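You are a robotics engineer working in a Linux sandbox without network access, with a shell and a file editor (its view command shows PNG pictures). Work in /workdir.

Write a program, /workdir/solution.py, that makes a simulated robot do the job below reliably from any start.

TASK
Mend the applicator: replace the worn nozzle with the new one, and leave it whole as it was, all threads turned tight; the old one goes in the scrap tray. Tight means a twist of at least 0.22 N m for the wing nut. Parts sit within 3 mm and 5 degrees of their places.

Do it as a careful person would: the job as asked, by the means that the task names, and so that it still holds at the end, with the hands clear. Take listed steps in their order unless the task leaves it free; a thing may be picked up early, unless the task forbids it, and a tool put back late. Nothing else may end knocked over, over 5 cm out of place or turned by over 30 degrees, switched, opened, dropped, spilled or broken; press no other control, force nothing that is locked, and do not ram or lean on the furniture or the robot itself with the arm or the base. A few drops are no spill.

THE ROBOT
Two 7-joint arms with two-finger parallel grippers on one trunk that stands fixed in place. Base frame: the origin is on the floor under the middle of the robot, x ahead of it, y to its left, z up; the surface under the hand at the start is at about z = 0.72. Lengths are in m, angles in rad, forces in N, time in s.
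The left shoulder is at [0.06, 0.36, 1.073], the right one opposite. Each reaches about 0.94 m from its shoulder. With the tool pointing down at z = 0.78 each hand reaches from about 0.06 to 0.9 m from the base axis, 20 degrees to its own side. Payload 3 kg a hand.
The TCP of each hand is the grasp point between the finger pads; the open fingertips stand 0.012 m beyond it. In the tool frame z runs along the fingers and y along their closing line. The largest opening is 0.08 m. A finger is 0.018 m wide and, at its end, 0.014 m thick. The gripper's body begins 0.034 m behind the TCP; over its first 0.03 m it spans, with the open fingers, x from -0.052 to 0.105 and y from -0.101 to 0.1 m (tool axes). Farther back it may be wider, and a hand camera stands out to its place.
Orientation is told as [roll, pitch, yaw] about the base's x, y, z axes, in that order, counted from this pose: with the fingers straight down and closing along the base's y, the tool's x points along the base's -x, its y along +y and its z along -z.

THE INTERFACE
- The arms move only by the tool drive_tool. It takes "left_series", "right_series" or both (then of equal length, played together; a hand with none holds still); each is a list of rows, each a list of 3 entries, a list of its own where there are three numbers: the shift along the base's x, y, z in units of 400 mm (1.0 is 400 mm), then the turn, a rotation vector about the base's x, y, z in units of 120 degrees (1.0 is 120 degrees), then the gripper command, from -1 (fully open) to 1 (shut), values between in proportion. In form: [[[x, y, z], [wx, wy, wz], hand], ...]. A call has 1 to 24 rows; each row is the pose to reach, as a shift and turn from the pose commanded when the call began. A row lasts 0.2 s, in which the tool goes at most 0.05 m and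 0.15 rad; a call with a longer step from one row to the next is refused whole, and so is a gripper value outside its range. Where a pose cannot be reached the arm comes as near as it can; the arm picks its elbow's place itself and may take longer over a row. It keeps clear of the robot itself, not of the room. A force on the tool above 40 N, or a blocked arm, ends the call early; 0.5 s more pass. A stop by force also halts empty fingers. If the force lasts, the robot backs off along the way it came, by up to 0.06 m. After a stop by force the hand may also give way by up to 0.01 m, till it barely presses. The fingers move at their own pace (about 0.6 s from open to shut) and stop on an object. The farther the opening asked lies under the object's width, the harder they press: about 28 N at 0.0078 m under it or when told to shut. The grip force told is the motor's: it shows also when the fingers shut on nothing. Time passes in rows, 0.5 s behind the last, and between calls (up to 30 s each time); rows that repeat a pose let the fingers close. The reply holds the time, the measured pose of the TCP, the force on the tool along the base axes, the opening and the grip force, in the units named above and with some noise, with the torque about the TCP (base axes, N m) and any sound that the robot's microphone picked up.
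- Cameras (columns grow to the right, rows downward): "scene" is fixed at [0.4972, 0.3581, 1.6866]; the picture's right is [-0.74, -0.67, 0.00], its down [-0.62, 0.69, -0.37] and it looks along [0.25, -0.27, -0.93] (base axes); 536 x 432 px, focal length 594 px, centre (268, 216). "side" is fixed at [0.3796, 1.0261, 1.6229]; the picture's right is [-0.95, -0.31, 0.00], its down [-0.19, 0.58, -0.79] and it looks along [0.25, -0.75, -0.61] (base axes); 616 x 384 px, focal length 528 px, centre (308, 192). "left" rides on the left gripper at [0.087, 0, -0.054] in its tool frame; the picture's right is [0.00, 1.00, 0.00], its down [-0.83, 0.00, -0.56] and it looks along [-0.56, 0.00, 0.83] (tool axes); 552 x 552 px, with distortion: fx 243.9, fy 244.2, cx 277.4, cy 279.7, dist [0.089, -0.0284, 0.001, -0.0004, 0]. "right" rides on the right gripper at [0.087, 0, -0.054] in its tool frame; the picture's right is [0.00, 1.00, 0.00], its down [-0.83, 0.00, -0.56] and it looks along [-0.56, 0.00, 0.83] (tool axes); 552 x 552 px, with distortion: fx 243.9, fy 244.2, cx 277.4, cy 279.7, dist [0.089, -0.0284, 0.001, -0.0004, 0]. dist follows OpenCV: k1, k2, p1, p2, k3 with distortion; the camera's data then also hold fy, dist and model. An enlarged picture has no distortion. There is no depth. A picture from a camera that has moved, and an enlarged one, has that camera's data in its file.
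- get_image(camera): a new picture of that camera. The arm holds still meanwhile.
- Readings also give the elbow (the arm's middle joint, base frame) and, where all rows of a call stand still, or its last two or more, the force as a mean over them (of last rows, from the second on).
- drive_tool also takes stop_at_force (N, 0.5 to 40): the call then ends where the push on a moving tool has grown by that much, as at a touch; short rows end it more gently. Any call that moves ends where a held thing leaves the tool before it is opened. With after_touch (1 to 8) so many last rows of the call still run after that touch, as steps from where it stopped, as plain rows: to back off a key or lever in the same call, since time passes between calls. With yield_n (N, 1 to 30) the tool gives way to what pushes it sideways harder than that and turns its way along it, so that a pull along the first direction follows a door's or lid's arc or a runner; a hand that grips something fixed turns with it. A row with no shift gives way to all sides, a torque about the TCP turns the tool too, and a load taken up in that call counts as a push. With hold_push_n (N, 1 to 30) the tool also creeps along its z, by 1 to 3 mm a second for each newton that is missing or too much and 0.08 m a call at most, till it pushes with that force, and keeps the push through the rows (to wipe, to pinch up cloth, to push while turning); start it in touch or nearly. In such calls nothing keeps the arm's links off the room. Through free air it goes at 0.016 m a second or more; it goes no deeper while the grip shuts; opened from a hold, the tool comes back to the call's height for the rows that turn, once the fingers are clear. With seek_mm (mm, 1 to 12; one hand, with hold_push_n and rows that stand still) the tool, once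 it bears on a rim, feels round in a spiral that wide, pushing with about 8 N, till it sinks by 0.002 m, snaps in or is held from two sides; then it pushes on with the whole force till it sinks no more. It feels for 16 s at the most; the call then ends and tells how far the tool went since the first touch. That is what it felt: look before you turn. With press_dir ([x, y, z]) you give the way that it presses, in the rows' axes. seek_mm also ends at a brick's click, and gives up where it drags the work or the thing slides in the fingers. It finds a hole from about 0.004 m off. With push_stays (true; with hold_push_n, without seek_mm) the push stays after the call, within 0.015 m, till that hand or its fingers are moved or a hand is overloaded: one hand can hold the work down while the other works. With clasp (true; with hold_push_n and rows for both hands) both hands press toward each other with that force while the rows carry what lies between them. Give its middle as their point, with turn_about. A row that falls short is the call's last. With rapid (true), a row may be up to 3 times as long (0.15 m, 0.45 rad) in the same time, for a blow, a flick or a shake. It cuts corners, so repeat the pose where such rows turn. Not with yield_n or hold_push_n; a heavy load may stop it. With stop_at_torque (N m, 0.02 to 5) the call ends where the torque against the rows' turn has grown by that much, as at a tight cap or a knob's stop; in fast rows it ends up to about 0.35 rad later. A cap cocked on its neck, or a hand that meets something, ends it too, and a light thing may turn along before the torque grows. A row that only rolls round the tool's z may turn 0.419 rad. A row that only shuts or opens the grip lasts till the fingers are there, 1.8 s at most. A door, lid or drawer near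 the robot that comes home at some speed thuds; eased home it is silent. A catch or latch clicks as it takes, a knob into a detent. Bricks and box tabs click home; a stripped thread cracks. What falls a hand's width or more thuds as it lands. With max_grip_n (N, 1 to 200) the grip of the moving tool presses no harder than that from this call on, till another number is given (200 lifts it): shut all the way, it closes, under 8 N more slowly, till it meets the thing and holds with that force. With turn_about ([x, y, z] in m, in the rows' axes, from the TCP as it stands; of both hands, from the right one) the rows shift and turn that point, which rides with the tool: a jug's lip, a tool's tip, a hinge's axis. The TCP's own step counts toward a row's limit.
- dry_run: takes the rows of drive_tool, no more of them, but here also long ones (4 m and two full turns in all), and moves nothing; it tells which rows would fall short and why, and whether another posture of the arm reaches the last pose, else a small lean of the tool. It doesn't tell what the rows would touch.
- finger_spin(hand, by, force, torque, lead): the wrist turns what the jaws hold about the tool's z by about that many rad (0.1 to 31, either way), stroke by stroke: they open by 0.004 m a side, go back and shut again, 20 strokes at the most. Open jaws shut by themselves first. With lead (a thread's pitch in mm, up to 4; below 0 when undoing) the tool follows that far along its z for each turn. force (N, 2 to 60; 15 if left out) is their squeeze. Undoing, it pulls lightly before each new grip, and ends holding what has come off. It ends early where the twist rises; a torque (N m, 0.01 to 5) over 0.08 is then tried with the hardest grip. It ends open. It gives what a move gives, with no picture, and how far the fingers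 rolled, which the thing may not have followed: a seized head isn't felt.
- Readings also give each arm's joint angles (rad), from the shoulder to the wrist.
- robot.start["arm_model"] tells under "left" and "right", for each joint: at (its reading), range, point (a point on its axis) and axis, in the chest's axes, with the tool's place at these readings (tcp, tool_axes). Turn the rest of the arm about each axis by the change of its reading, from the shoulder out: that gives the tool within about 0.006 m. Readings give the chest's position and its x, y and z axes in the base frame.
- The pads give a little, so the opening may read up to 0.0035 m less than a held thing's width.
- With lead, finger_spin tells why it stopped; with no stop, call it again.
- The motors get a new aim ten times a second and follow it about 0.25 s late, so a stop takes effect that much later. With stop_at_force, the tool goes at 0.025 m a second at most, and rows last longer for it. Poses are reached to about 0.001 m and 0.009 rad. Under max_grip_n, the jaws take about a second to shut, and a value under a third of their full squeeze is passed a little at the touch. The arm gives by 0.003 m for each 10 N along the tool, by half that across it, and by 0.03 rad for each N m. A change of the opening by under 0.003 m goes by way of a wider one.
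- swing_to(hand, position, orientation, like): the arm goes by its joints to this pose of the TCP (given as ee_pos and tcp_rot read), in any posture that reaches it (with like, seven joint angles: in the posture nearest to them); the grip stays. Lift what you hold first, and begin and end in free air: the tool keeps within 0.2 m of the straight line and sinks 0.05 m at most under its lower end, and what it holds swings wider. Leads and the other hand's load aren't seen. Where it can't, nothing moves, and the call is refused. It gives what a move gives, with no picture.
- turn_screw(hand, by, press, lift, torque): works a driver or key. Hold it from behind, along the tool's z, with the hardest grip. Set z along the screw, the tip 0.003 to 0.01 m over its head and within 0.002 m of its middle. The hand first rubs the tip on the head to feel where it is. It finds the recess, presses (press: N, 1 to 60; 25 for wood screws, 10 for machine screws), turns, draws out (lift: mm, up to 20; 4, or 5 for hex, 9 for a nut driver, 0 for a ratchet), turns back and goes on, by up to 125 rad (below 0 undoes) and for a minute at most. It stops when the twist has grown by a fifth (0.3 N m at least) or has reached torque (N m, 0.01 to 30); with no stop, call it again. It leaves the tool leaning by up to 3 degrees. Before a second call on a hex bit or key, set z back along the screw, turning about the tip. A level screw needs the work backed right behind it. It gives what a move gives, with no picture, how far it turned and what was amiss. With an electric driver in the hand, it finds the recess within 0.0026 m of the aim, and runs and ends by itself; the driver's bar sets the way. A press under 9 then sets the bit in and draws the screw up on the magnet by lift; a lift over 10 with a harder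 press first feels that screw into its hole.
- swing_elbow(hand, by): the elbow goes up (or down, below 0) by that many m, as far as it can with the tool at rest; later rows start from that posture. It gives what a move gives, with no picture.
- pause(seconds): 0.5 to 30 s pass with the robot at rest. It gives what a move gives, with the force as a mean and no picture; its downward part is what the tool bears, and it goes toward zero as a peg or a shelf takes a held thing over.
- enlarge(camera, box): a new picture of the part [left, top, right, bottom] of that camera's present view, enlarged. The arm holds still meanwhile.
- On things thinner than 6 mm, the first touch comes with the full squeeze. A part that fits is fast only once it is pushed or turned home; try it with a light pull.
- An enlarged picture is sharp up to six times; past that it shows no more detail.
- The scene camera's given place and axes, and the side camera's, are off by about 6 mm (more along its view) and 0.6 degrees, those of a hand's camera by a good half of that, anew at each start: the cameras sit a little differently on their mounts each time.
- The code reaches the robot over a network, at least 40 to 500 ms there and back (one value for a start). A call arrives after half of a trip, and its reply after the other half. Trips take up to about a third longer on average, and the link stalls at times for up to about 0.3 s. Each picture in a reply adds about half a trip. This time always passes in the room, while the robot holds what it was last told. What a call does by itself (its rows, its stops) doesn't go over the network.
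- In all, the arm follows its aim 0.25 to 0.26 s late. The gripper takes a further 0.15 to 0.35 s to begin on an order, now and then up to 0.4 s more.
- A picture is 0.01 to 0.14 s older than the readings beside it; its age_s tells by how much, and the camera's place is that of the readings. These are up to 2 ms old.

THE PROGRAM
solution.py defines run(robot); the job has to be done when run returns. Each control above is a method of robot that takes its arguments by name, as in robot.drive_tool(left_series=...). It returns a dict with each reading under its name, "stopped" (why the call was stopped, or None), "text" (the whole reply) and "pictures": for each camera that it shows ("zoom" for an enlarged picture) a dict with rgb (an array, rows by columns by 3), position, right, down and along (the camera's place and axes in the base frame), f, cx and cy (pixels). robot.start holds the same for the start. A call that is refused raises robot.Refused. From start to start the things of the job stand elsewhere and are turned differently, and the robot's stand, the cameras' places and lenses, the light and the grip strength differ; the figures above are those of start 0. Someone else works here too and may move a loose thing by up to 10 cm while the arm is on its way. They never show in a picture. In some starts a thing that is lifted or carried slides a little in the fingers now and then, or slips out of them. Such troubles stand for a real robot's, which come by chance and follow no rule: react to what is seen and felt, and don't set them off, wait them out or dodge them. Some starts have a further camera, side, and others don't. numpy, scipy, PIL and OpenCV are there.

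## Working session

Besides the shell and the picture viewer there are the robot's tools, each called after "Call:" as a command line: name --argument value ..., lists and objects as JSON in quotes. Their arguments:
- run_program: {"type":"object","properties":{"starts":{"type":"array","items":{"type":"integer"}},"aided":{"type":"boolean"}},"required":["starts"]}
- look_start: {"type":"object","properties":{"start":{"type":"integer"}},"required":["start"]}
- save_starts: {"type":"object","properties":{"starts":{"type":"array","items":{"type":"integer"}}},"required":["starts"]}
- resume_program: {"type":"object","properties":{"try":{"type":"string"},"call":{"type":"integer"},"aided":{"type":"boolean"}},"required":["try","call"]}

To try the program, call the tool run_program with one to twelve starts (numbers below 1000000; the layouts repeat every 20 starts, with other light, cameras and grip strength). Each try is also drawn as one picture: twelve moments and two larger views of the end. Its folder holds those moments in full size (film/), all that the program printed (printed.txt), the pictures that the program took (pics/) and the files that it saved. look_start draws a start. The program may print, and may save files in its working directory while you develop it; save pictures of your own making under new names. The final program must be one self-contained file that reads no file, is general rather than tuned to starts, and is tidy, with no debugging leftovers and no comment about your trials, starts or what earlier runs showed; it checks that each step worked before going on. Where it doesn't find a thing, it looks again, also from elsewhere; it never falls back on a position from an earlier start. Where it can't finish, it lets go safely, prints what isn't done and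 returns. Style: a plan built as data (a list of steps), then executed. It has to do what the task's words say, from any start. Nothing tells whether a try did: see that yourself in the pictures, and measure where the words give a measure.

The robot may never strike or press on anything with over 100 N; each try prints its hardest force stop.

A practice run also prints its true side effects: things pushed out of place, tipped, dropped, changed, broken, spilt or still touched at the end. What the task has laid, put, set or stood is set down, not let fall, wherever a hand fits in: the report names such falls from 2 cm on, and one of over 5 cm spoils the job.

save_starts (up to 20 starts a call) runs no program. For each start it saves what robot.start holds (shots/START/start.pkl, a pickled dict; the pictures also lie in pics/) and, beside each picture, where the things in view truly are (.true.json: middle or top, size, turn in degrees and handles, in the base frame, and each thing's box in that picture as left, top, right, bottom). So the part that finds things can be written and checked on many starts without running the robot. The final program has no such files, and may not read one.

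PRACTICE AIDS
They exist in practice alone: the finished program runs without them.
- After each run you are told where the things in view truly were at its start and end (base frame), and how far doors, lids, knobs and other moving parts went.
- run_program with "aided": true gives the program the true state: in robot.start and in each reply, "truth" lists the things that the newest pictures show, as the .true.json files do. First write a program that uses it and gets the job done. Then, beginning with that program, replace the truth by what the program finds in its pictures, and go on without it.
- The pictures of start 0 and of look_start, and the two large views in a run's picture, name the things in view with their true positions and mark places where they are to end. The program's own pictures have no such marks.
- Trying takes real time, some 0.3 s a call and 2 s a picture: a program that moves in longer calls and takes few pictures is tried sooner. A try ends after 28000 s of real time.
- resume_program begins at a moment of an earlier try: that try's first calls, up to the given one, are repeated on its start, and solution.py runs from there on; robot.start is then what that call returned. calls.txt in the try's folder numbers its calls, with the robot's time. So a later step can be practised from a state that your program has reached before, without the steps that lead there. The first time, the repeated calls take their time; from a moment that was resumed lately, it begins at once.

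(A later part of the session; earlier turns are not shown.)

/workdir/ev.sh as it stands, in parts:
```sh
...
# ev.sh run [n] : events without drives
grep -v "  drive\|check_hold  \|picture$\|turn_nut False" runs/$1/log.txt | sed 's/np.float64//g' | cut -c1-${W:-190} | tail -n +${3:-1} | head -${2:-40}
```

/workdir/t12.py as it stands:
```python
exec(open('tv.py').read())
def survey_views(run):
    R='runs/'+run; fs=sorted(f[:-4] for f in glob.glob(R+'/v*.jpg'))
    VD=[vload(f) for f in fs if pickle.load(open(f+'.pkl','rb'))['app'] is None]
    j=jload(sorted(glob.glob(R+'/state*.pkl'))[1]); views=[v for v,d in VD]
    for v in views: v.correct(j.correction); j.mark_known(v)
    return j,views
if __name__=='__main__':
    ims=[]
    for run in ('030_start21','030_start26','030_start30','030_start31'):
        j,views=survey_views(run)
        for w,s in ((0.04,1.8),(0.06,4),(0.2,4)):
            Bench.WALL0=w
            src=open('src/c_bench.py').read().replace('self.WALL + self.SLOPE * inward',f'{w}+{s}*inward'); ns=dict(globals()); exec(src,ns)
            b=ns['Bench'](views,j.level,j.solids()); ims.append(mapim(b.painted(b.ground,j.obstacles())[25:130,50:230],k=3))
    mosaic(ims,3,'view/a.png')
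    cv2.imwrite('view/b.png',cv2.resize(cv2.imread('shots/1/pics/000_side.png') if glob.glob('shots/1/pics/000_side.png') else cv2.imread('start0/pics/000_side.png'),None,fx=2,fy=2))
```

View /workdir/runs/031_start46/film.png

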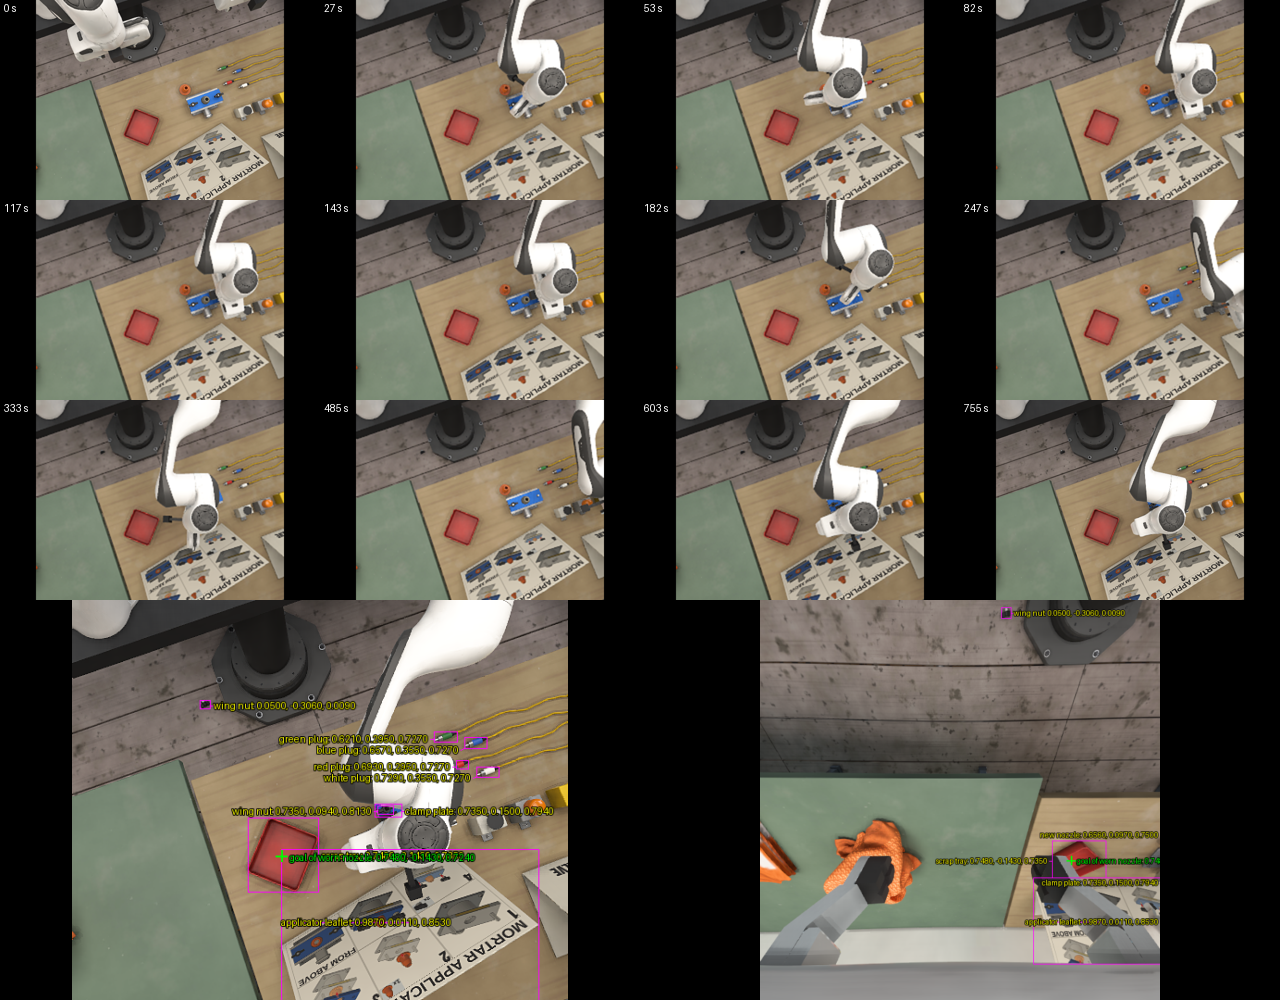

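```bash
cd /workdir; grep -v "picture$\|check_hold\|turn_nut False\|sightings\|  drive" runs/031_start39/log.txt | sed 's/np.float64//g' | awk -F'[[ ]' '$2>=373' | cut -c1-200; echo; cat runs/031_start41/printed.txt;  grep -v "picture$\|check_hold\|turn_nut False\|sightings\|  drive" runs/031_start41/log.txt | sed 's/np.float64//g' | awk -F'[[ ]' '$2>=90' | cut -c1-200
```

```text
[373 898s] examine True right nut at [0.6104 0.0039 0.733 ] yaw -57.2 lean 0.0 | err [ 0.4 -1.1 -0. ] true yaw 123.0 tilt 0   
[373 898s] search  right nut at [0.6104 0.0039 0.733 ] yaw -57.2 lean 0.0 | err [ 0.4 -1.1 -0. ] true yaw 123.0 tilt 0   
[373 898s] best_move right nut 0.0s cost 18.7/18.7 w 0.018 [0.61  0.004 0.739] [-57.0, -0.0, -0.0] -> [0.735 0.144 0.843] [-100.0, 0.0, 0.0] tilt 0
[373 898s] best_move right nut 1.5s cost 4.6/1.3 w 0.037 [0.61  0.004 0.746] [33.0, -12.0, -0.0] -> [ 0.57  -0.04   0.746] [-0.0, -12.0, 0.0] tilt 0
[375 912s] confirm True right nut at [0.6101 0.0039 0.733 ] yaw -57.6 lean 0.0 | err [ 0.1 -1.1 -0. ] true yaw 123.0 tilt 0 agree 0.93  
[379 920s] best_move right nut 0.1s cost 2.7/0.0 w 0.038 [0.611 0.004 0.776] [32.0, -12.0, 0.0] -> [ 0.57  -0.04   0.746] [-0.0, -12.0, 0.0] tilt 0
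[380 924s] take TROUBLE the right nut slipped out of the fingers
[399 966s] examine True right nut at [ 0.6184 -0.0509  0.7331] yaw 51.1 lean 179.0 | err [ 0.4 -0.9  0.1] true yaw -129.0 tilt 180   
[399 966s] search  right nut at [ 0.6184 -0.0509  0.7331] yaw 51.1 lean 179.0 | err [ 0.4 -0.9  0.1] true yaw -129.0 tilt 180   
[399 966s] best_move right nut 2.8s cost 20.6/4.5 w 0.037 [ 0.618 -0.051  0.736] [-39.0, 12.0, 0.0] -> [ 0.57  -0.04   0.736] [-90.0, 11.0, 0.0] tilt 180
[401 986s] confirm True right nut at [ 0.6188 -0.0515  0.7331] yaw 51.7 lean 179.0 | err [ 0.8 -1.5  0.1] true yaw -129.0 tilt 180 agree 0.84  
[405 995s] best_move right nut 0.1s cost 16.9/0.0 w 0.037 [ 0.619 -0.051  0.766] [-38.0, 12.0, -0.0] -> [ 0.57  -0.04   0.735] [-90.0, 11.0, -0.0] tilt 179
[408 1002s] check_grip  right nut at [ 0.5703 -0.0393  0.7682] yaw 0.2 lean 179.2 | err [ 0.3 -1.3  0.2] true yaw 179.0 tilt 179  inhand [-1.9  0.1 10.3] 
[411 1008s] release  right nut at [ 0.57   -0.0402  0.7331] yaw -0.0 lean 179.4   
[420 1026s] examine True right nut at [ 0.5703 -0.04    0.7331] yaw -1.4 lean 179.2   
[420 1026s] best_move right nut 4.1s cost 17.5/1.3 w 0.037 [ 0.57  -0.04   0.736] [-91.0, -12.0, 0.0] -> [0.65  0.24  0.736] [-0.0, -13.0, -0.0] tilt 178
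[423 1047s] confirm True right nut at [ 0.5706 -0.0397  0.7331] yaw -4.1 lean 179.2 agree 0.92  
[427 1055s] best_move right nut 0.1s cost 17.5/0.0 w 0.037 [ 0.57  -0.04   0.766] [-94.0, -12.0, 0.0] -> [0.65  0.24  0.735] [-0.0, -13.0, -0.0] tilt 178
[431 1066s] check_grip  right nut at [0.6505 0.2397 0.7684] yaw 89.8 lean 178.5 | err [-0.5 -0.3  0.4] true yaw -87.0 tilt 179  inhand [ 2.  -0.  10.5] 
[434 1072s] release  right nut at [0.6499 0.2395 0.733 ] yaw 89.8 lean 178.5   
[443 1089s] examine True right nut at [0.6502 0.2391 0.733 ] yaw 91.5 lean 179.9   
[443 1089s] best_move right nut 1.2s cost 18.2/1.1 w 0.037 [0.65  0.239 0.736] [2.0, -12.0, 0.0] -> [0.65  0.28  0.736] [-0.0, -12.0, -0.0] tilt 180
[446 1107s] confirm True right nut at [0.6479 0.239  0.733 ] yaw 94.0 lean 179.9 agree 0.90  
[450 1116s] best_move right nut 0.1s cost 17.2/0.0 w 0.037 [0.649 0.239 0.766] [4.0, -12.0, 0.0] -> [0.65  0.28  0.736] [-0.0, -12.0, 0.0] tilt 180
[453 1121s] check_grip  right nut at [0.6501 0.28   0.7678] yaw 90.1 lean 179.6 | err [-2.9  0.  -0.2] true yaw -91.0 tilt 180  inhand [ 2.1 -0.   9.7] 
[456 1127s] release  right nut at [0.6498 0.2801 0.733 ] yaw 90.1 lean 179.6 | err [-2.2  0.1 -0. ] true yaw -91.0 tilt 180   
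[465 1144s] examine True right nut at [0.6523 0.2791 0.733 ] yaw 89.3 lean 179.8 | err [ 0.3 -0.9  0. ] true yaw -91.0 tilt 180   
[465 1144s] best_move right nut 1.9s cost 20.8/1.1 w 0.037 [0.652 0.279 0.736] [-1.0, -12.0, -0.0] -> [0.65  0.24  0.736] [-0.0, -12.0, -0.0] tilt 180
[468 1163s] confirm True right nut at [0.6519 0.2792 0.733 ] yaw 88.9 lean 179.8 | err [-0.1 -0.8  0. ] true yaw -91.0 tilt 180 agree 0.88  
[472 1171s] best_move right nut 0.1s cost 20.0/0.0 w 0.037 [0.651 0.279 0.766] [-1.0, -12.0, -0.0] -> [0.65  0.24  0.736] [0.0, -12.0, -0.0] tilt 180
[475 1177s] check_grip  right nut at [0.6498 0.2408 0.768 ] yaw 89.9 lean 179.8 | err [-0.2 -0.2  0. ] true yaw -90.0 tilt 180  inhand [ 2.1 -0.1  9.8] 
[478 1182s] release  right nut at [0.6503 0.2399 0.7329] yaw 89.9 lean 179.8 | err [-0.7 -0.1 -0.1] true yaw -90.0 tilt 180   
[487 1200s] examine True right nut at [0.6514 0.2396 0.733 ] yaw 90.2 lean 179.7 | err [ 0.4 -0.4  0. ] true yaw -90.0 tilt 180   
[487 1200s] best_move right nut 1.7s cost 20.7/0.6 w 0.037 [0.651 0.24  0.737] [0.0, -24.0, 0.0] -> [0.63  0.26  0.737] [0.0, -24.0, -0.0] tilt 180
[490 1220s] confirm False right nut at [0.6514 0.2396 0.733 ] yaw 90.2 lean 179.7 | err [ 0.4 -0.4  0. ] true yaw -90.0 tilt 180 agree 0.72  
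[507 1259s] examine True right nut at [0.6515 0.2396 0.733 ] yaw 89.9 lean 179.9 | err [ 0.5 -0.4 -0. ] true yaw -90.0 tilt 180   
[507 1259s] search  right nut at [0.6515 0.2396 0.733 ] yaw 89.9 lean 179.9 | err [ 0.5 -0.4 -0. ] true yaw -90.0 tilt 180   
[507 1259s] best_move right nut 1.9s cost 20.5/0.6 w 0.037 [0.651 0.24  0.737] [-0.0, -24.0, 0.0] -> [0.63  0.26  0.737] [0.0, -24.0, -0.0] tilt 180
[512 1283s] best_move right nut 0.1s cost 21.3/0.0 w 0.037 [0.651 0.24  0.766] [-0.0, -24.0, -0.0] -> [0.63  0.26  0.736] [0.0, -24.0, -0.0] tilt 180
[515 1289s] check_grip  right nut at [0.6298 0.2599 0.7679] yaw 90.2 lean 179.6 | err [ 0.8 -0.1 -0.1] true yaw -90.0 tilt 180  inhand [3.9 0.  8.7] 
[518 1295s] release  right nut at [0.6309 0.2593 0.733 ] yaw 90.2 lean 179.6   
[527 1312s] examine True right nut at [0.6306 0.2591 0.733 ] yaw 90.3 lean 179.3   
[527 1312s] take TROUBLE the right nut cannot be got into a firm grip
[529 1323s] best_move right nut 2.3s cost 19.7/0.2 w 0.037 [0.631 0.259 0.736] [0.0, -12.0, 0.0] -> [0.73  0.06  0.736] [45.0, -13.0, 0.0] tilt 180
[532 1336s] confirm True right nut at [0.6306 0.2589 0.733 ] yaw 90.4 lean 179.3 agree 0.90  
[536 1344s] best_move right nut 0.1s cost 19.3/0.0 w 0.037 [0.63  0.258 0.766] [0.0, -12.0, -0.0] -> [0.73  0.06  0.736] [45.0, -13.0, -0.0] tilt 180
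[539 1353s] check_grip  right nut at [0.7302 0.0597 0.768 ] yaw 134.8 lean 179.9 | err [0.2 0.7 3. ] true yaw -45.0 tilt 180  inhand [ 2.2 -0.   9.1] 
[543 1360s] release  right nut at [0.7296 0.0604 0.7356] yaw 135.4 lean 179.9 | err [0.6 0.4 2.6] true yaw -45.0 tilt 180   
[552 1376s] examine True right nut at [0.7294 0.0592 0.7332] yaw 134.9 lean 178.6 | err [ 0.4 -0.8  0.2] true yaw -45.0 tilt 180   
[552 1376s] best_move right nut 1.6s cost 20.2/1.5 w 0.037 [0.729 0.059 0.736] [45.0, -12.0, -0.0] -> [0.75  0.02  0.736] [-45.0, -13.0, 0.0] tilt 180
[555 1397s] confirm True right nut at [0.7294 0.0592 0.7332] yaw 134.9 lean 178.6 | err [ 0.4 -0.8  0.2] true yaw -45.0 tilt 180 agree 0.92  
[559 1405s] best_move right nut 0.1s cost 19.5/0.0 w 0.037 [0.729 0.059 0.765] [45.0, -12.0, -0.0] -> [0.75  0.02  0.735] [-45.0, -13.0, -0.0] tilt 179
[562 1414s] check_grip  right nut at [0.7502 0.0194 0.7672] yaw 44.9 lean 179.4 | err [0.2 0.4 0.2] true yaw -135.0 tilt 179  inhand [ 2.6  0.1 10.2] 
[565 1419s] release  right nut at [0.75   0.02   0.7335] yaw 45.0 lean 179.4   
[574 1437s] examine True right nut at [0.7508 0.019  0.733 ] yaw 45.4 lean 178.8   
[574 1437s] best_move right nut 1.7s cost 22.1/1.0 w 0.037 [0.751 0.019 0.736] [-45.0, -12.0, 0.0] -> [ 0.69  -0.02   0.736] [-90.0, -13.0, 0.0] tilt 178
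[577 1454s] confirm True right nut at [0.7508 0.0192 0.733 ] yaw 45.4 lean 178.8 agree 0.89  
[581 1462s] best_move right nut 0.1s cost 20.9/0.0 w 0.037 [0.751 0.019 0.766] [-45.0, -12.0, 0.0] -> [ 0.69  -0.02   0.736] [-90.0, -13.0, 0.0] tilt 177
[584 1469s] check_grip  right nut at [ 0.6898 -0.0202  0.7678] yaw -0.2 lean 177.5 | err [-0.2 -0.2 -0.2] true yaw 180.0 tilt 179  inhand [ 1.6 -0.   9.4] 
[587 1474s] release  right nut at [ 0.6904 -0.0197  0.7324] yaw -0.2 lean 177.5 | err [ 0.4  0.3 -0.6] true yaw 180.0 tilt 180   
[596 1492s] examine True right nut at [ 0.6907 -0.02    0.7332] yaw -0.7 lean 179.2 | err [ 0.7 -0.   0.2] true yaw 180.0 tilt 180   
[596 1492s] best_move right nut 3.5s cost 21.7/1.3 w 0.037 [ 0.691 -0.02   0.736] [-91.0, 12.0, 0.0] -> [ 0.57  -0.     0.736] [-180.0, 11.0, 0.0] tilt 179
[599 1514s] confirm True right nut at [ 0.6906 -0.0209  0.7332] yaw 0.3 lean 179.2 | err [ 0.6 -0.9  0.2] true yaw 180.0 tilt 180 agree 0.95  
[601 1518s] BUDGET

aside: a move was stopped (the held thing left the tool; the commanded pose is now the measured one)
the right nut slipped out of the fingers
aside True 219
back: a move was stopped (the held thing left the tool; the commanded pose is now the measured one)
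the right nut slipped out of the fingers
back True 257
aside: a move was stopped (the held thing left the tool; the commanded pose is now the measured one)
the right nut slipped out of the fingers
ENDED Budget()
[93 212s] examine True right nut at [0.7495 0.0667 0.7292] yaw 164.1 lean 90.0 | err [-0.5  0.7  0.2] true yaw 74.0 tilt 90   
[93 212s] search  right nut at [0.7495 0.0667 0.7292] yaw 164.1 lean 90.0 | err [-0.5  0.7  0.2] true yaw 74.0 tilt 90   
[93 212s] best_move right nut 1.5s cost 22.8/4.8 w 0.026 [0.749 0.067 0.736] [74.0, 0.0, 0.0] -> [ 0.59  -0.08   0.736] [-180.0, 0.0, 0.0] tilt 90
[95 223s] confirm True right nut at [0.7501 0.0672 0.7292] yaw 163.7 lean 90.0 | err [0.1 1.2 0.2] true yaw 74.0 tilt 90 agree 0.91  
[99 231s] best_move right nut 0.1s cost 14.3/0.0 w 0.025 [0.75  0.068 0.766] [74.0, 0.0, -0.0] -> [ 0.59  -0.08   0.736] [-180.0, 0.0, 0.0] tilt 90
[103 245s] check_grip  right nut at [ 0.5895 -0.0794  0.7645] yaw -89.7 lean 90.1 | err [-1.5 -0.4  0.5] true yaw 180.0 tilt 90  inhand [ 0.  12.8 -7.2] 
[107 251s] release  right nut at [ 0.5903 -0.0801  0.7291] yaw -89.7 lean 90.1 | err [-1.7 -0.1  0.1] true yaw 180.0 tilt 90   
[116 267s] examine True right nut at [ 0.5923 -0.0797  0.7292] yaw -90.1 lean 90.0 | err [0.3 0.3 0.2] true yaw 180.0 tilt 90   
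[116 267s] best_move right nut 3.3s cost 12.8/0.0 w 0.038 [ 0.592 -0.073  0.734] [-90.0, 0.0, 0.0] -> [ 0.574 -0.044  0.734] [-225.0, 0.0, 0.0] tilt 90
[118 288s] confirm True right nut at [ 0.5921 -0.0799  0.7292] yaw -90.7 lean 90.0 | err [0.1 0.1 0.2] true yaw 180.0 tilt 90 agree 0.91  
[122 297s] best_move right nut 0.1s cost 11.7/0.0 w 0.037 [ 0.592 -0.074  0.764] [-91.0, 0.0, -0.0] -> [ 0.574 -0.044  0.734] [-225.0, 0.0, -0.0] tilt 90
[125 306s] check_grip  right nut at [ 0.57   -0.0407  0.7643] yaw 134.6 lean 89.9 | err [-0.  -0.7  0.3] true yaw 46.0 tilt 90  inhand [19. -0. -5.] 
[128 312s] release  right nut at [ 0.5699 -0.0399  0.7296] yaw 134.6 lean 89.9 | err [ 0.9 -0.9  0.6] true yaw 46.0 tilt 90   
[137 328s] examine True right nut at [ 0.5689 -0.0384  0.7292] yaw 135.9 lean 90.0 | err [-0.1  0.6  0.2] true yaw 46.0 tilt 90   
[137 328s] best_move right nut 3.9s cost 12.7/0.0 w 0.038 [ 0.573 -0.043  0.734] [-44.0, 0.0, 0.0] -> [0.574 0.024 0.734] [45.0, 0.0, -0.0] tilt 90
[139 347s] confirm True right nut at [ 0.5686 -0.0382  0.7292] yaw 136.2 lean 90.0 | err [-0.4  0.8  0.2] true yaw 46.0 tilt 90 agree 0.94  
[143 356s] best_move right nut 0.1s cost 11.5/0.0 w 0.037 [ 0.573 -0.042  0.765] [-44.0, 0.0, 0.0] -> [0.574 0.024 0.735] [45.0, 0.0, 0.0] tilt 90
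[146 364s] check_grip  right nut at [0.5701 0.02   0.7643] yaw -134.3 lean 90.1 | err [ 0.1 -0.   0.3] true yaw 136.0 tilt 90  inhand [-19.   -0.   -6.3] 
[150 370s] release  right nut at [0.5707 0.0203 0.729 ] yaw -134.8 lean 90.1 | err [-0.3 -0.7  0. ] true yaw 136.0 tilt 90   
[159 386s] examine True right nut at [0.5706 0.0211 0.7292] yaw -134.7 lean 90.0 | err [-0.4  0.1  0.2] true yaw 136.0 tilt 90   
[159 386s] best_move right nut 3.5s cost 13.7/0.1 w 0.038 [0.575 0.026 0.734] [-135.0, 0.0, 0.0] -> [ 0.584 -0.06   0.734] [-0.0, 0.0, -0.0] tilt 90
[161 404s] confirm True right nut at [0.5707 0.0209 0.7292] yaw -134.9 lean 90.0 | err [-0.3 -0.1  0.2] true yaw 136.0 tilt 90 agree 0.95  
[165 413s] best_move right nut 0.1s cost 12.4/0.0 w 0.037 [0.574 0.025 0.764] [-135.0, 0.0, -0.0] -> [ 0.584 -0.06   0.735] [-0.0, 0.0, -0.0] tilt 90
[168 422s] check_grip  right nut at [ 0.5892 -0.0601  0.7628] yaw 0.0 lean 90.0 | err [-0.8 -0.1  0.8] true yaw -90.0 tilt 90  inhand [19.   0.  -5.5] 
[171 428s] release  right nut at [ 0.5913 -0.06    0.7291] yaw 0.4 lean 90.1 | err [-0.7 -0.   0.1] true yaw -90.0 tilt 90   
[180 445s] examine True right nut at [ 0.5923 -0.0592  0.7292] yaw 0.4 lean 90.0 | err [0.3 0.8 0.2] true yaw -90.0 tilt 90   
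[180 445s] best_move right nut 3.3s cost 9.7/2.0 w 0.037 [ 0.586 -0.059  0.737] [-180.0, 44.0, 0.0] -> [ 0.59  -0.094  0.742] [-90.0, -33.0, 0.0] tilt 13
[182 464s] confirm True right nut at [ 0.5907 -0.0594  0.7292] yaw -0.4 lean 90.0 | err [-1.3  0.6  0.2] true yaw -90.0 tilt 90 agree 0.89  
[186 473s] best_move right nut 0.1s cost 6.5/0.0 w 0.038 [ 0.584 -0.06   0.767] [-180.0, 44.0, 0.0] -> [ 0.59  -0.094  0.742] [-90.0, -33.0, 0.0] tilt 13
[190 484s] check_grip  right nut at [ 0.5896 -0.0992  0.7701] yaw 15.7 lean 12.9 | err [-0.4 -0.2  1.1] true yaw 14.0 tilt 13  inhand [ -8.4   0.  -18.7] 
[194 490s] release  right nut at [ 0.5901 -0.1     0.7357] yaw 15.8 lean 12.4 | err [ 0.1 -4.   2.7] true yaw 13.0 tilt 0   
[203 510s] examine True right nut at [ 0.5902 -0.095   0.733 ] yaw 13.3 lean 0.0 | err [ 0.2  1.  -0. ] true yaw 13.0 tilt 0   
[203 510s] best_move right nut 0.1s cost 2.2/0.0 w 0.018 [ 0.59  -0.095  0.739] [13.0, 0.0, 0.0] -> [0.72  0.11  0.739] [45.0, 0.0, 0.0] tilt 0
[205 521s] confirm True right nut at [ 0.5901 -0.0949  0.733 ] yaw 13.2 lean 0.0 | err [ 0.1  1.1 -0. ] true yaw 13.0 tilt 0 agree 0.95  
[210 529s] take  right nut at [ 0.5904 -0.0954  0.7634] yaw 12.9 lean 0.1 | err [ 0.4 -0.4  0.4] true yaw 13.0 tilt 0  inhand [  0.    0.  -18.6] 
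[210 529s] best_move right nut 0.1s cost 1.1/0.0 w 0.017 [ 0.59  -0.095  0.769] [13.0, 0.0, 0.0] -> [ 0.6   -0.07   0.739] [45.0, 0.0, 0.0] tilt 0
[214 534s] check_grip  right nut at [ 0.6015 -0.0697  0.758 ] yaw 48.2 lean 0.2 | err [0.5 0.3 1. ] true yaw 45.0 tilt 0  inhand [  0.   -0.  -18.1] 
[217 539s] release  right nut at [ 0.6005 -0.0702  0.7335] yaw 48.2 lean 0.3 | err [ 0.5 -0.2  0.5] true yaw 45.0 tilt 0   
[219 540s] confirm True right nut at [ 0.6001 -0.0689  0.733 ] yaw 45.4 lean 0.0 | err [ 0.1  1.1 -0. ] true yaw 45.0 tilt 0 agree 0.94  
[219 540s] ===== back
[219 540s] best_move right nut 0.0s cost 0.1/0.1 w 0.018 [ 0.6   -0.069  0.739] [45.0, 0.0, 0.0] -> [0.735 0.194 0.843] [-96.0, 0.0, 0.0] tilt 0
[221 542s] confirm True right nut at [ 0.6003 -0.0688  0.733 ] yaw 45.3 lean 0.0 | err [ 0.3  1.2 -0. ] true yaw 45.0 tilt 0 agree 0.96  
[226 551s] take  right nut at [ 0.6007 -0.0686  0.7622] yaw 45.4 lean 0.2 | err [0.7 0.4 0.2] true yaw 45.0 tilt 0  inhand [ -0.   -0.  -20.1] 
[227 552s] INJECT DROP right nut 12 22
[247 600s] examine True right nut at [0.6887 0.1024 0.733 ] yaw 70.1 lean 0.0 | err [-0.3  0.4 -0. ] true yaw 70.0 tilt 0   
[247 600s] search  right nut at [0.6887 0.1024 0.733 ] yaw 70.1 lean 0.0 | err [-0.3  0.4 -0. ] true yaw 70.0 tilt 0   
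[247 600s] best_move right nut 0.0s cost 0.7/0.6 w 0.018 [0.689 0.102 0.739] [70.0, -0.0, -0.0] -> [0.735 0.194 0.843] [-96.0, 0.0, 0.0] tilt 0
[249 613s] confirm True right nut at [0.6889 0.1025 0.733 ] yaw 70.3 lean 0.0 | err [-0.1  0.5 -0. ] true yaw 70.0 tilt 0 agree 0.94  
[254 621s] take  right nut at [0.6894 0.102  0.7622] yaw 70.5 lean 0.2 | err [0.4 1.  0.2] true yaw 70.0 tilt 0  inhand [  0.    0.  -19.5] 
[257 626s] ===== aside
[257 626s] take  right nut at [0.7358 0.1941 0.8372] yaw 83.4 lean 0.2 | err [-0.2  1.1  0.2] true yaw 83.0 tilt 0  inhand [  0.    0.  -19.5] 
[257 626s] best_move right nut 0.1s cost 2.8/0.0 w 0.017 [0.736 0.194 0.844] [83.0, -0.0, 0.0] -> [0.72 0.11 0.74] [45.0, -0.0, 0.0] tilt 0
[258 628s] INJECT DROP right nut 1 11
[277 674s] examine True right nut at [0.7281 0.0588 0.733 ] yaw 141.1 lean 0.0 | err [ 0.1  0.8 -0. ] true yaw 140.0 tilt 0   
[277 674s] search  right nut at [0.7281 0.0588 0.733 ] yaw 141.1 lean 0.0 | err [ 0.1  0.8 -0. ] true yaw 140.0 tilt 0   
[277 674s] best_move right nut 0.2s cost 17.7/15.3 w 0.018 [0.728 0.059 0.739] [-39.0, -0.0, 0.0] -> [0.72  0.11  0.739] [45.0, -0.0, 0.0] tilt 0
[277 674s] best_move right nut 1.5s cost 9.8/1.6 w 0.027 [0.728 0.057 0.739] [-174.0, -12.0, 0.0] -> [0.591 0.001 0.739] [-45.0, -12.0, -0.0] tilt 0
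[280 697s] confirm True right nut at [0.7292 0.0587 0.733 ] yaw 142.1 lean 0.0 | err [ 1.2  0.7 -0. ] true yaw 140.0 tilt 0 agree 0.93  
[283 707s] MOVED scrap [ 0.717 -0.014  0.724] -> [ 0.743 -0.006  0.724] -88.0 None
[283 707s] MOVED scrap tray [ 0.717 -0.014  0.735] -> [ 0.743 -0.006  0.735] -88.0 0
[284 710s] MOVED scrap [ 0.743 -0.006  0.724] -> [ 0.744 -0.006  0.752] -87.0 None
[284 710s] MOVED scrap tray [ 0.743 -0.006  0.735] -> [ 0.744 -0.006  0.763] -87.0 0
[284 710s] best_move right nut 0.1s cost 5.6/0.0 w 0.011 [0.73  0.056 0.768] [-173.0, -12.0, -0.0] -> [0.59  0.002 0.74 ] [-0.0, -12.0, 0.0] tilt 0
[285 713s] MOVED scrap [ 0.744 -0.006  0.752] -> [ 0.745 -0.005  0.792] -87.0 None
[285 713s] MOVED scrap tray [ 0.744 -0.006  0.763] -> [ 0.745 -0.005  0.803] -87.0 0
[286 717s] MOVED scrap [ 0.745 -0.005  0.792] -> [0.715 0.047 0.788] 7.0 None
[286 717s] MOVED scrap tray [ 0.745 -0.005  0.803] -> [0.715 0.047 0.799] 7.0 0
[287 720s] MOVED scrap [0.715 0.047 0.788] -> [0.582 0.065 0.758] 87.0 None
[287 720s] MOVED scrap tray [0.715 0.047 0.799] -> [0.582 0.065 0.769] 87.0 0
[288 721s] check_grip  right nut at [5.894e-01 7.000e-04 7.677e-01] yaw -45.2 lean 0.2 | err [21.4  2.7 -0.3] true yaw 12.0 tilt 4  inhand [ -4.1  -2.  -19.5] 
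[289 722s] MOVED scrap [0.582 0.066 0.758] -> [0.581 0.066 0.749] 87.0 None
[289 722s] MOVED scrap tray [0.582 0.066 0.769] -> [0.581 0.066 0.76 ] 87.0 0
[290 726s] MOVED scrap [0.581 0.066 0.749] -> [0.582 0.064 0.724] 87.0 None
[290 726s] MOVED scrap tray [0.581 0.066 0.76 ] -> [0.582 0.064 0.735] 87.0 0
[291 727s] release  right nut at [ 5.905e-01 -6.000e-04  7.332e-01] yaw -45.2 lean 0.1 | err [21.5  3.4  0.2] true yaw 12.0 tilt 0   
[300 744s] examine False right nut at [ 5.905e-01 -6.000e-04  7.330e-01] yaw -45.2 lean 0.0 | err [21.5  3.4 -0. ] true yaw 12.0 tilt 0   
[317 814s] examine False right nut at [ 5.905e-01 -6.000e-04  7.330e-01] yaw -45.2 lean 0.0 | err [21.5  3.4 -0. ] true yaw 12.0 tilt 0   
[326 839s] examine False right nut at [ 5.905e-01 -6.000e-04  7.330e-01] yaw -45.2 lean 0.0 | err [21.5  3.4 -0. ] true yaw 12.0 tilt 0   
[342 911s] examine False right nut at [ 5.905e-01 -6.000e-04  7.330e-01] yaw -45.2 lean 0.0 | err [21.5  3.4 -0. ] true yaw 12.0 tilt 0   
[359 984s] examine False right nut at [ 5.905e-01 -6.000e-04  7.330e-01] yaw -45.2 lean 0.0 | err [21.5  3.4 -0. ] true yaw 12.0 tilt 0   
[377 1086s] BUDGET
```

```bash
cd /workdir; cat t11.py; head -30 t9.py
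```

```text
# offline: where would the nuts and the plate be put on each layout
exec(open('t12.py').read().split("if __name__")[0])
ims=[]
for run in sys.argv[1:]:
    j,views=survey_views(run); j.bench=Bench(views,j.level,j.solids())
    j.reserved={}; j.bumps=[]; j.note_seats()
    j.reserve_room(); out=f'{run} app {j.applicator[1,3]:.2f} noz {np.round(j.parts["new nozzle"].frame[:2,3],2)} plate {np.round(j.reserved[j.parts["clamp plate"]][1][:2,3],2)} {np.degrees(heading(j.reserved[j.parts["clamp plate"]][1])):.0f}'
    for n in STUD_SIDE:
        p=j.parts[n]; p.frame=shifted(p.frame,UP*0.022); j.held=p; j.grip=pose(UP*0.019); j.width=0.017; j.arm.at=j.arm.at.but(opening=0.017)
        g=Grip(j.grip,0.017,0.034,0); c,_,_,fr=j.best_move(p,[g],j.free_places(p),held=True); j.held=None; p.frame=fr
        out+=f' | {np.round(fr[:2,3],2)} {c:.1f}'
    p=j.parts['clamp plate']; c,_,g,fr=j.best_move(p,usual_grips(CLAMP_PLATE),j.free_places(p)); p.frame=fr; out+=f' | plate {np.round(fr[:2,3],2)} {c:.1f}'
    p=j.parts['worn nozzle']; c,_,g,fr=j.best_move(p,usual_grips(WORN_NOZZLE),j.tray_places()); out+=f' worn {c:.1f}'; p.frame=fr; j.reserved={}
    p=j.parts['new nozzle']; c,_,g,fr=j.best_move(p,usual_grips(NEW_NOZZLE),[(j.seats['new nozzle']@pose(yaw=y),0) for y in NEW_NOZZLE.spins]); out+=f' noz {c:.1f}'
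    ims.append(mapim(j.bench.painted(j.bench.ground,j.obstacles())[25:125,50:200],k=2))
    p.frame=fr; p=j.parts['clamp plate']; out+=f' back {j.best_move(p,usual_grips(CLAMP_PLATE),[(j.applicator,0)])[0]:.1f}'; p.frame=j.applicator
    for n in STUD_SIDE:
        p=j.parts[n]; hi=j.stroke_ends(p)[1]; out+=f' {j.best_move(p,usual_grips(WING_NUT),[(pose(j.seats[n][:3,3]+0.008*UP,hi+s),0) for s in (0,PI)])[0]:.1f}'; p.frame=j.seats[n]
    print(out,flush=True)
mosaic(ims,4,'view/places.png')
exec(open('tv.py').read())
from collections import defaultdict
K={'clamp plate':CLAMP_PLATE,'new nozzle':NEW_NOZZLE,'worn nozzle':WORN_NOZZLE,'left nut':WING_NUT,'right nut':WING_NUT,'scrap tray':SCRAP_TRAY}
def job_of(run,d):
    j=Job(FakeRobot(int(re.search(r'start(\d+)',run).group(1)))); j.applicator=d['app']
    for n,fr in d['parts'].items(): j.parts[n].frame=fr
    j.held=d['held'] and j.parts[d['held']]
    return j
def truth_of(d,n,c):
    T=[t for t in d['truth'] if t['name']==('wing nut' if 'nut' in n else n)]
    return min(T,key=lambda t:np.linalg.norm(t['centre']-c)) if T else None
if __name__=='__main__':
  res=defaultdict(list)
  for run in sys.argv[1:]:
    for l in open(f'runs/{run}/log.txt'):
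        m=re.match(r'\[(\d+) \d+s\] confirm (\w+) (.*?) at ',l)
        if not m: continue
        f=f'runs/{run}/v{int(m.group(1)):03d}'
        if not glob.glob(f+'.pkl'): continue
        v,d=vload(f); n=m.group(3)
        if d['app'] is None: continue
        j=job_of(run,d); p=j.parts[n]; fr=fit(p.kind,p.frame,[v]); a=agreement(p.kind,fr,[v],j.in_the_way(p))
        c=p.kind.centre(fr); t=truth_of(d,n,c); e=np.linalg.norm((c-t['centre'])[:2])*1000 if t else 0
        e0=np.linalg.norm((p.kind.centre(p.frame)-t['centre'])[:2])*1000 if t else 0
        there=e0<8 and (t is None or t['tilt']<5)
        res[n.split()[-1] if 'nut' in n else n,there].append((round(float(a),2),round(float(e),1),f[5:]))
  for k,r in res.items():
    r.sort(); print(k,len(r),'agree',np.percentile([x[0] for x in r],[0,10,50,100]),'err',np.percentile([x[1] for x in r],[50,90,100])); print('   ',r[:4] if k[1] else r[-4:], sorted(r,key=lambda x:-x[1])[:2] if k[1] else '')
```

```bash
cd /workdir; cat t12.py | head -30; cat tv.py | head -50; cat dead.py; ls -d runs/030* | tr '\n' ' '
```

```text
exec(open('tv.py').read())
def survey_views(run):
    R='runs/'+run; fs=sorted(f[:-4] for f in glob.glob(R+'/v*.jpg'))
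    VD=[vload(f) for f in fs if pickle.load(open(f+'.pkl','rb'))['app'] is None]
    j=jload(sorted(glob.glob(R+'/state*.pkl'))[1]); views=[v for v,d in VD]
    for v in views: v.correct(j.correction); j.mark_known(v)
    return j,views
if __name__=='__main__':
    ims=[]
    for run in ('030_start21','030_start26','030_start30','030_start31'):
        j,views=survey_views(run)
        for w,s in ((0.04,1.8),(0.06,4),(0.2,4)):
            Bench.WALL0=w
            src=open('src/c_bench.py').read().replace('self.WALL + self.SLOPE * inward',f'{w}+{s}*inward'); ns=dict(globals()); exec(src,ns)
            b=ns['Bench'](views,j.level,j.solids()); ims.append(mapim(b.painted(b.ground,j.obstacles())[25:130,50:230],k=3))
    mosaic(ims,3,'view/a.png')
    cv2.imwrite('view/b.png',cv2.resize(cv2.imread('shots/1/pics/000_side.png') if glob.glob('shots/1/pics/000_side.png') else cv2.imread('start0/pics/000_side.png'),None,fx=2,fy=2))
import pickle,glob,sys,time,re
exec(''.join(open(f).read() for f in sorted(glob.glob('src/[a-y]_*.py'))))
def told_mount(s):
    d=pickle.load(open(f'shots/{s}/start.pkl','rb')); r=d['left_tcp_rot']
    return inv(pose(d['left_ee_pos'],r[2],r[1],r[0]))@camera_frame(d['pictures']['left'])
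def load(f,corr=np.eye(4)):
    p,l,t=pickle.load(open(f,'rb')); s=int(re.search(r'start(\d+)',f).group(1))
    return View(p,told_mount(s),corr,l['left_grip_width']),t
def overlay(v,cols=('blue','orange','red','black','grey')):
    im=np.clip(v.sharp*[1.25,1.05,0.8],0,255)*0.55
    C={'blue':(0,120,255),'orange':(255,255,0),'red':(255,0,255),'black':(0,255,0),'grey':(0,255,255)}
    for c in cols: m=v.mask(c); im[m]=im[m]*0.6+0.6*np.array(C[c])
    im[v.blind]=im[v.blind]*1.2+[40,0,0]
    return np.clip(im,0,255).astype(np.uint8)[:,:,::-1]
def mosaic(ims,cols,out):
    ims=list(ims)
    while len(ims)%cols: ims.append(np.zeros_like(ims[0]))
    cv2.imwrite(out,np.vstack([np.hstack(ims[i:i+cols]) for i in range(0,len(ims),cols)]))
def mapim(h,level=0.72,k=2):
    g=np.clip((h-level)/0.15,0,1); im=cv2.applyColorMap((g*255).astype(np.uint8),cv2.COLORMAP_TURBO); im[g==0]=(90,120,150)
    return cv2.resize(im,None,fx=k,fy=k,interpolation=cv2.INTER_NEAREST)
def vload(f):
    d=pickle.load(open(f+'.pkl','rb')); p=dict(d['pic']); p['rgb']=cv2.imread(f+'.jpg')[:,:,::-1].copy()
    v=View(p,d['mount'],d['corr'],d['opening'],wood_of(f.rsplit('/',1)[0]))
    if d['app'] is not None: set_steel(v,d['app'],d['parts']['clamp plate'])
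    return v,d
_W={}
def wood_of(run):
    if run not in _W:
        src=run
        if not glob.glob(run+'/v003.jpg'): src=[r for r in sorted(glob.glob('runs/*_'+run.split('_')[-1])) if glob.glob(r+'/v003.jpg')][-1]
        _W[run]=bench_colour({'rgb':cv2.imread(src+'/v003.jpg')[:,:,::-1]})
    return _W[run]
def set_steel(v,app,plate):
    v.steel=v.draw(BODY+STUDS,app,grow=2)&~(v.draw(PLATE,plate)&(plate[2,3]>app[2,3]-0.01))
def rawim(f): return cv2.imread(f+'.jpg')
def outline(v,im,shape,frame,col):
    cv2.drawContours(im,borders(v.draw(shape,frame)),-1,col,1); return im
def crop(im,box_,k=3):
    l,t,r,b=box_; return cv2.resize(np.ascontiguousarray(im[t:b,l:r]),None,fx=k,fy=k,interpolation=cv2.INTER_NEAREST)
class FakeRobot:
    Refused=Exception
    def __init__(s,start): s.start=pickle.load(open(f'shots/{start%20}/start.pkl','rb'))
def jload(f):
    words,st,parts,bench,held,aim=pickle.load(open(f,'rb'))
    j=Job(FakeRobot(int(re.search(r'start(\d+)',f).group(1)))); st.pop('reserved',None); j.__dict__.update(st)
    for n,fr in parts.items(): j.parts[n].frame=fr
    j.bench=Bench.__new__(Bench); j.bench.__dict__.update(bench); j.held=held and j.parts[held]; j.arm.aim=j.arm.at=Aim(*aim)
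    return j
exec(open("t10.py").read().rsplit("if __name__",1)[0])
j=jload('runs/029_start9/state026.pkl'); name=sys.argv[1]; roll=float(sys.argv[2]); p=j.parts[name]; kind=p.kind
xs=np.arange(0.54,0.92,0.02); ys=np.arange(-0.16,0.44,0.02); cost=j.cost_function(p)
XY=np.array([(x,y,0) for x in xs for y in ys]); res=[]
for yaw in (0,0.8,1.6,2.4,3.9,5.5):
    f=kind.resting(pose(yaw=yaw,roll=roll),np.zeros(2),j.level); best=np.full(len(XY),99.)
    for g in makeshift_grips(kind,f):
        F_=np.repeat((f@g.frame)[None],len(XY),0); F_[:,:3,3]+=XY
        r=g.extra+cost(F_,g.opening,rough=True); k=np.flatnonzero(r<np.minimum(best,8+g.extra))
        if len(k): best[k]=np.minimum(best[k],g.extra+cost(F_[k],g.opening))
    res.append(best)
bad=(np.array(res)>9.5).sum(0).reshape(len(xs),len(ys))
print('     '+''.join(f'{y:<10.2f}' for y in ys[::5]))
for x,r in zip(xs,bad): print(f'{x:.2f} '+' '.join('.' if b==0 else str(b) for b in r))
runs/030_start20 runs/030_start21 runs/030_start22 runs/030_start23 runs/030_start24 runs/030_start25 runs/030_start26 runs/030_start27 runs/030_start28 runs/030_start29 runs/030_start30 runs/030_start31 
```

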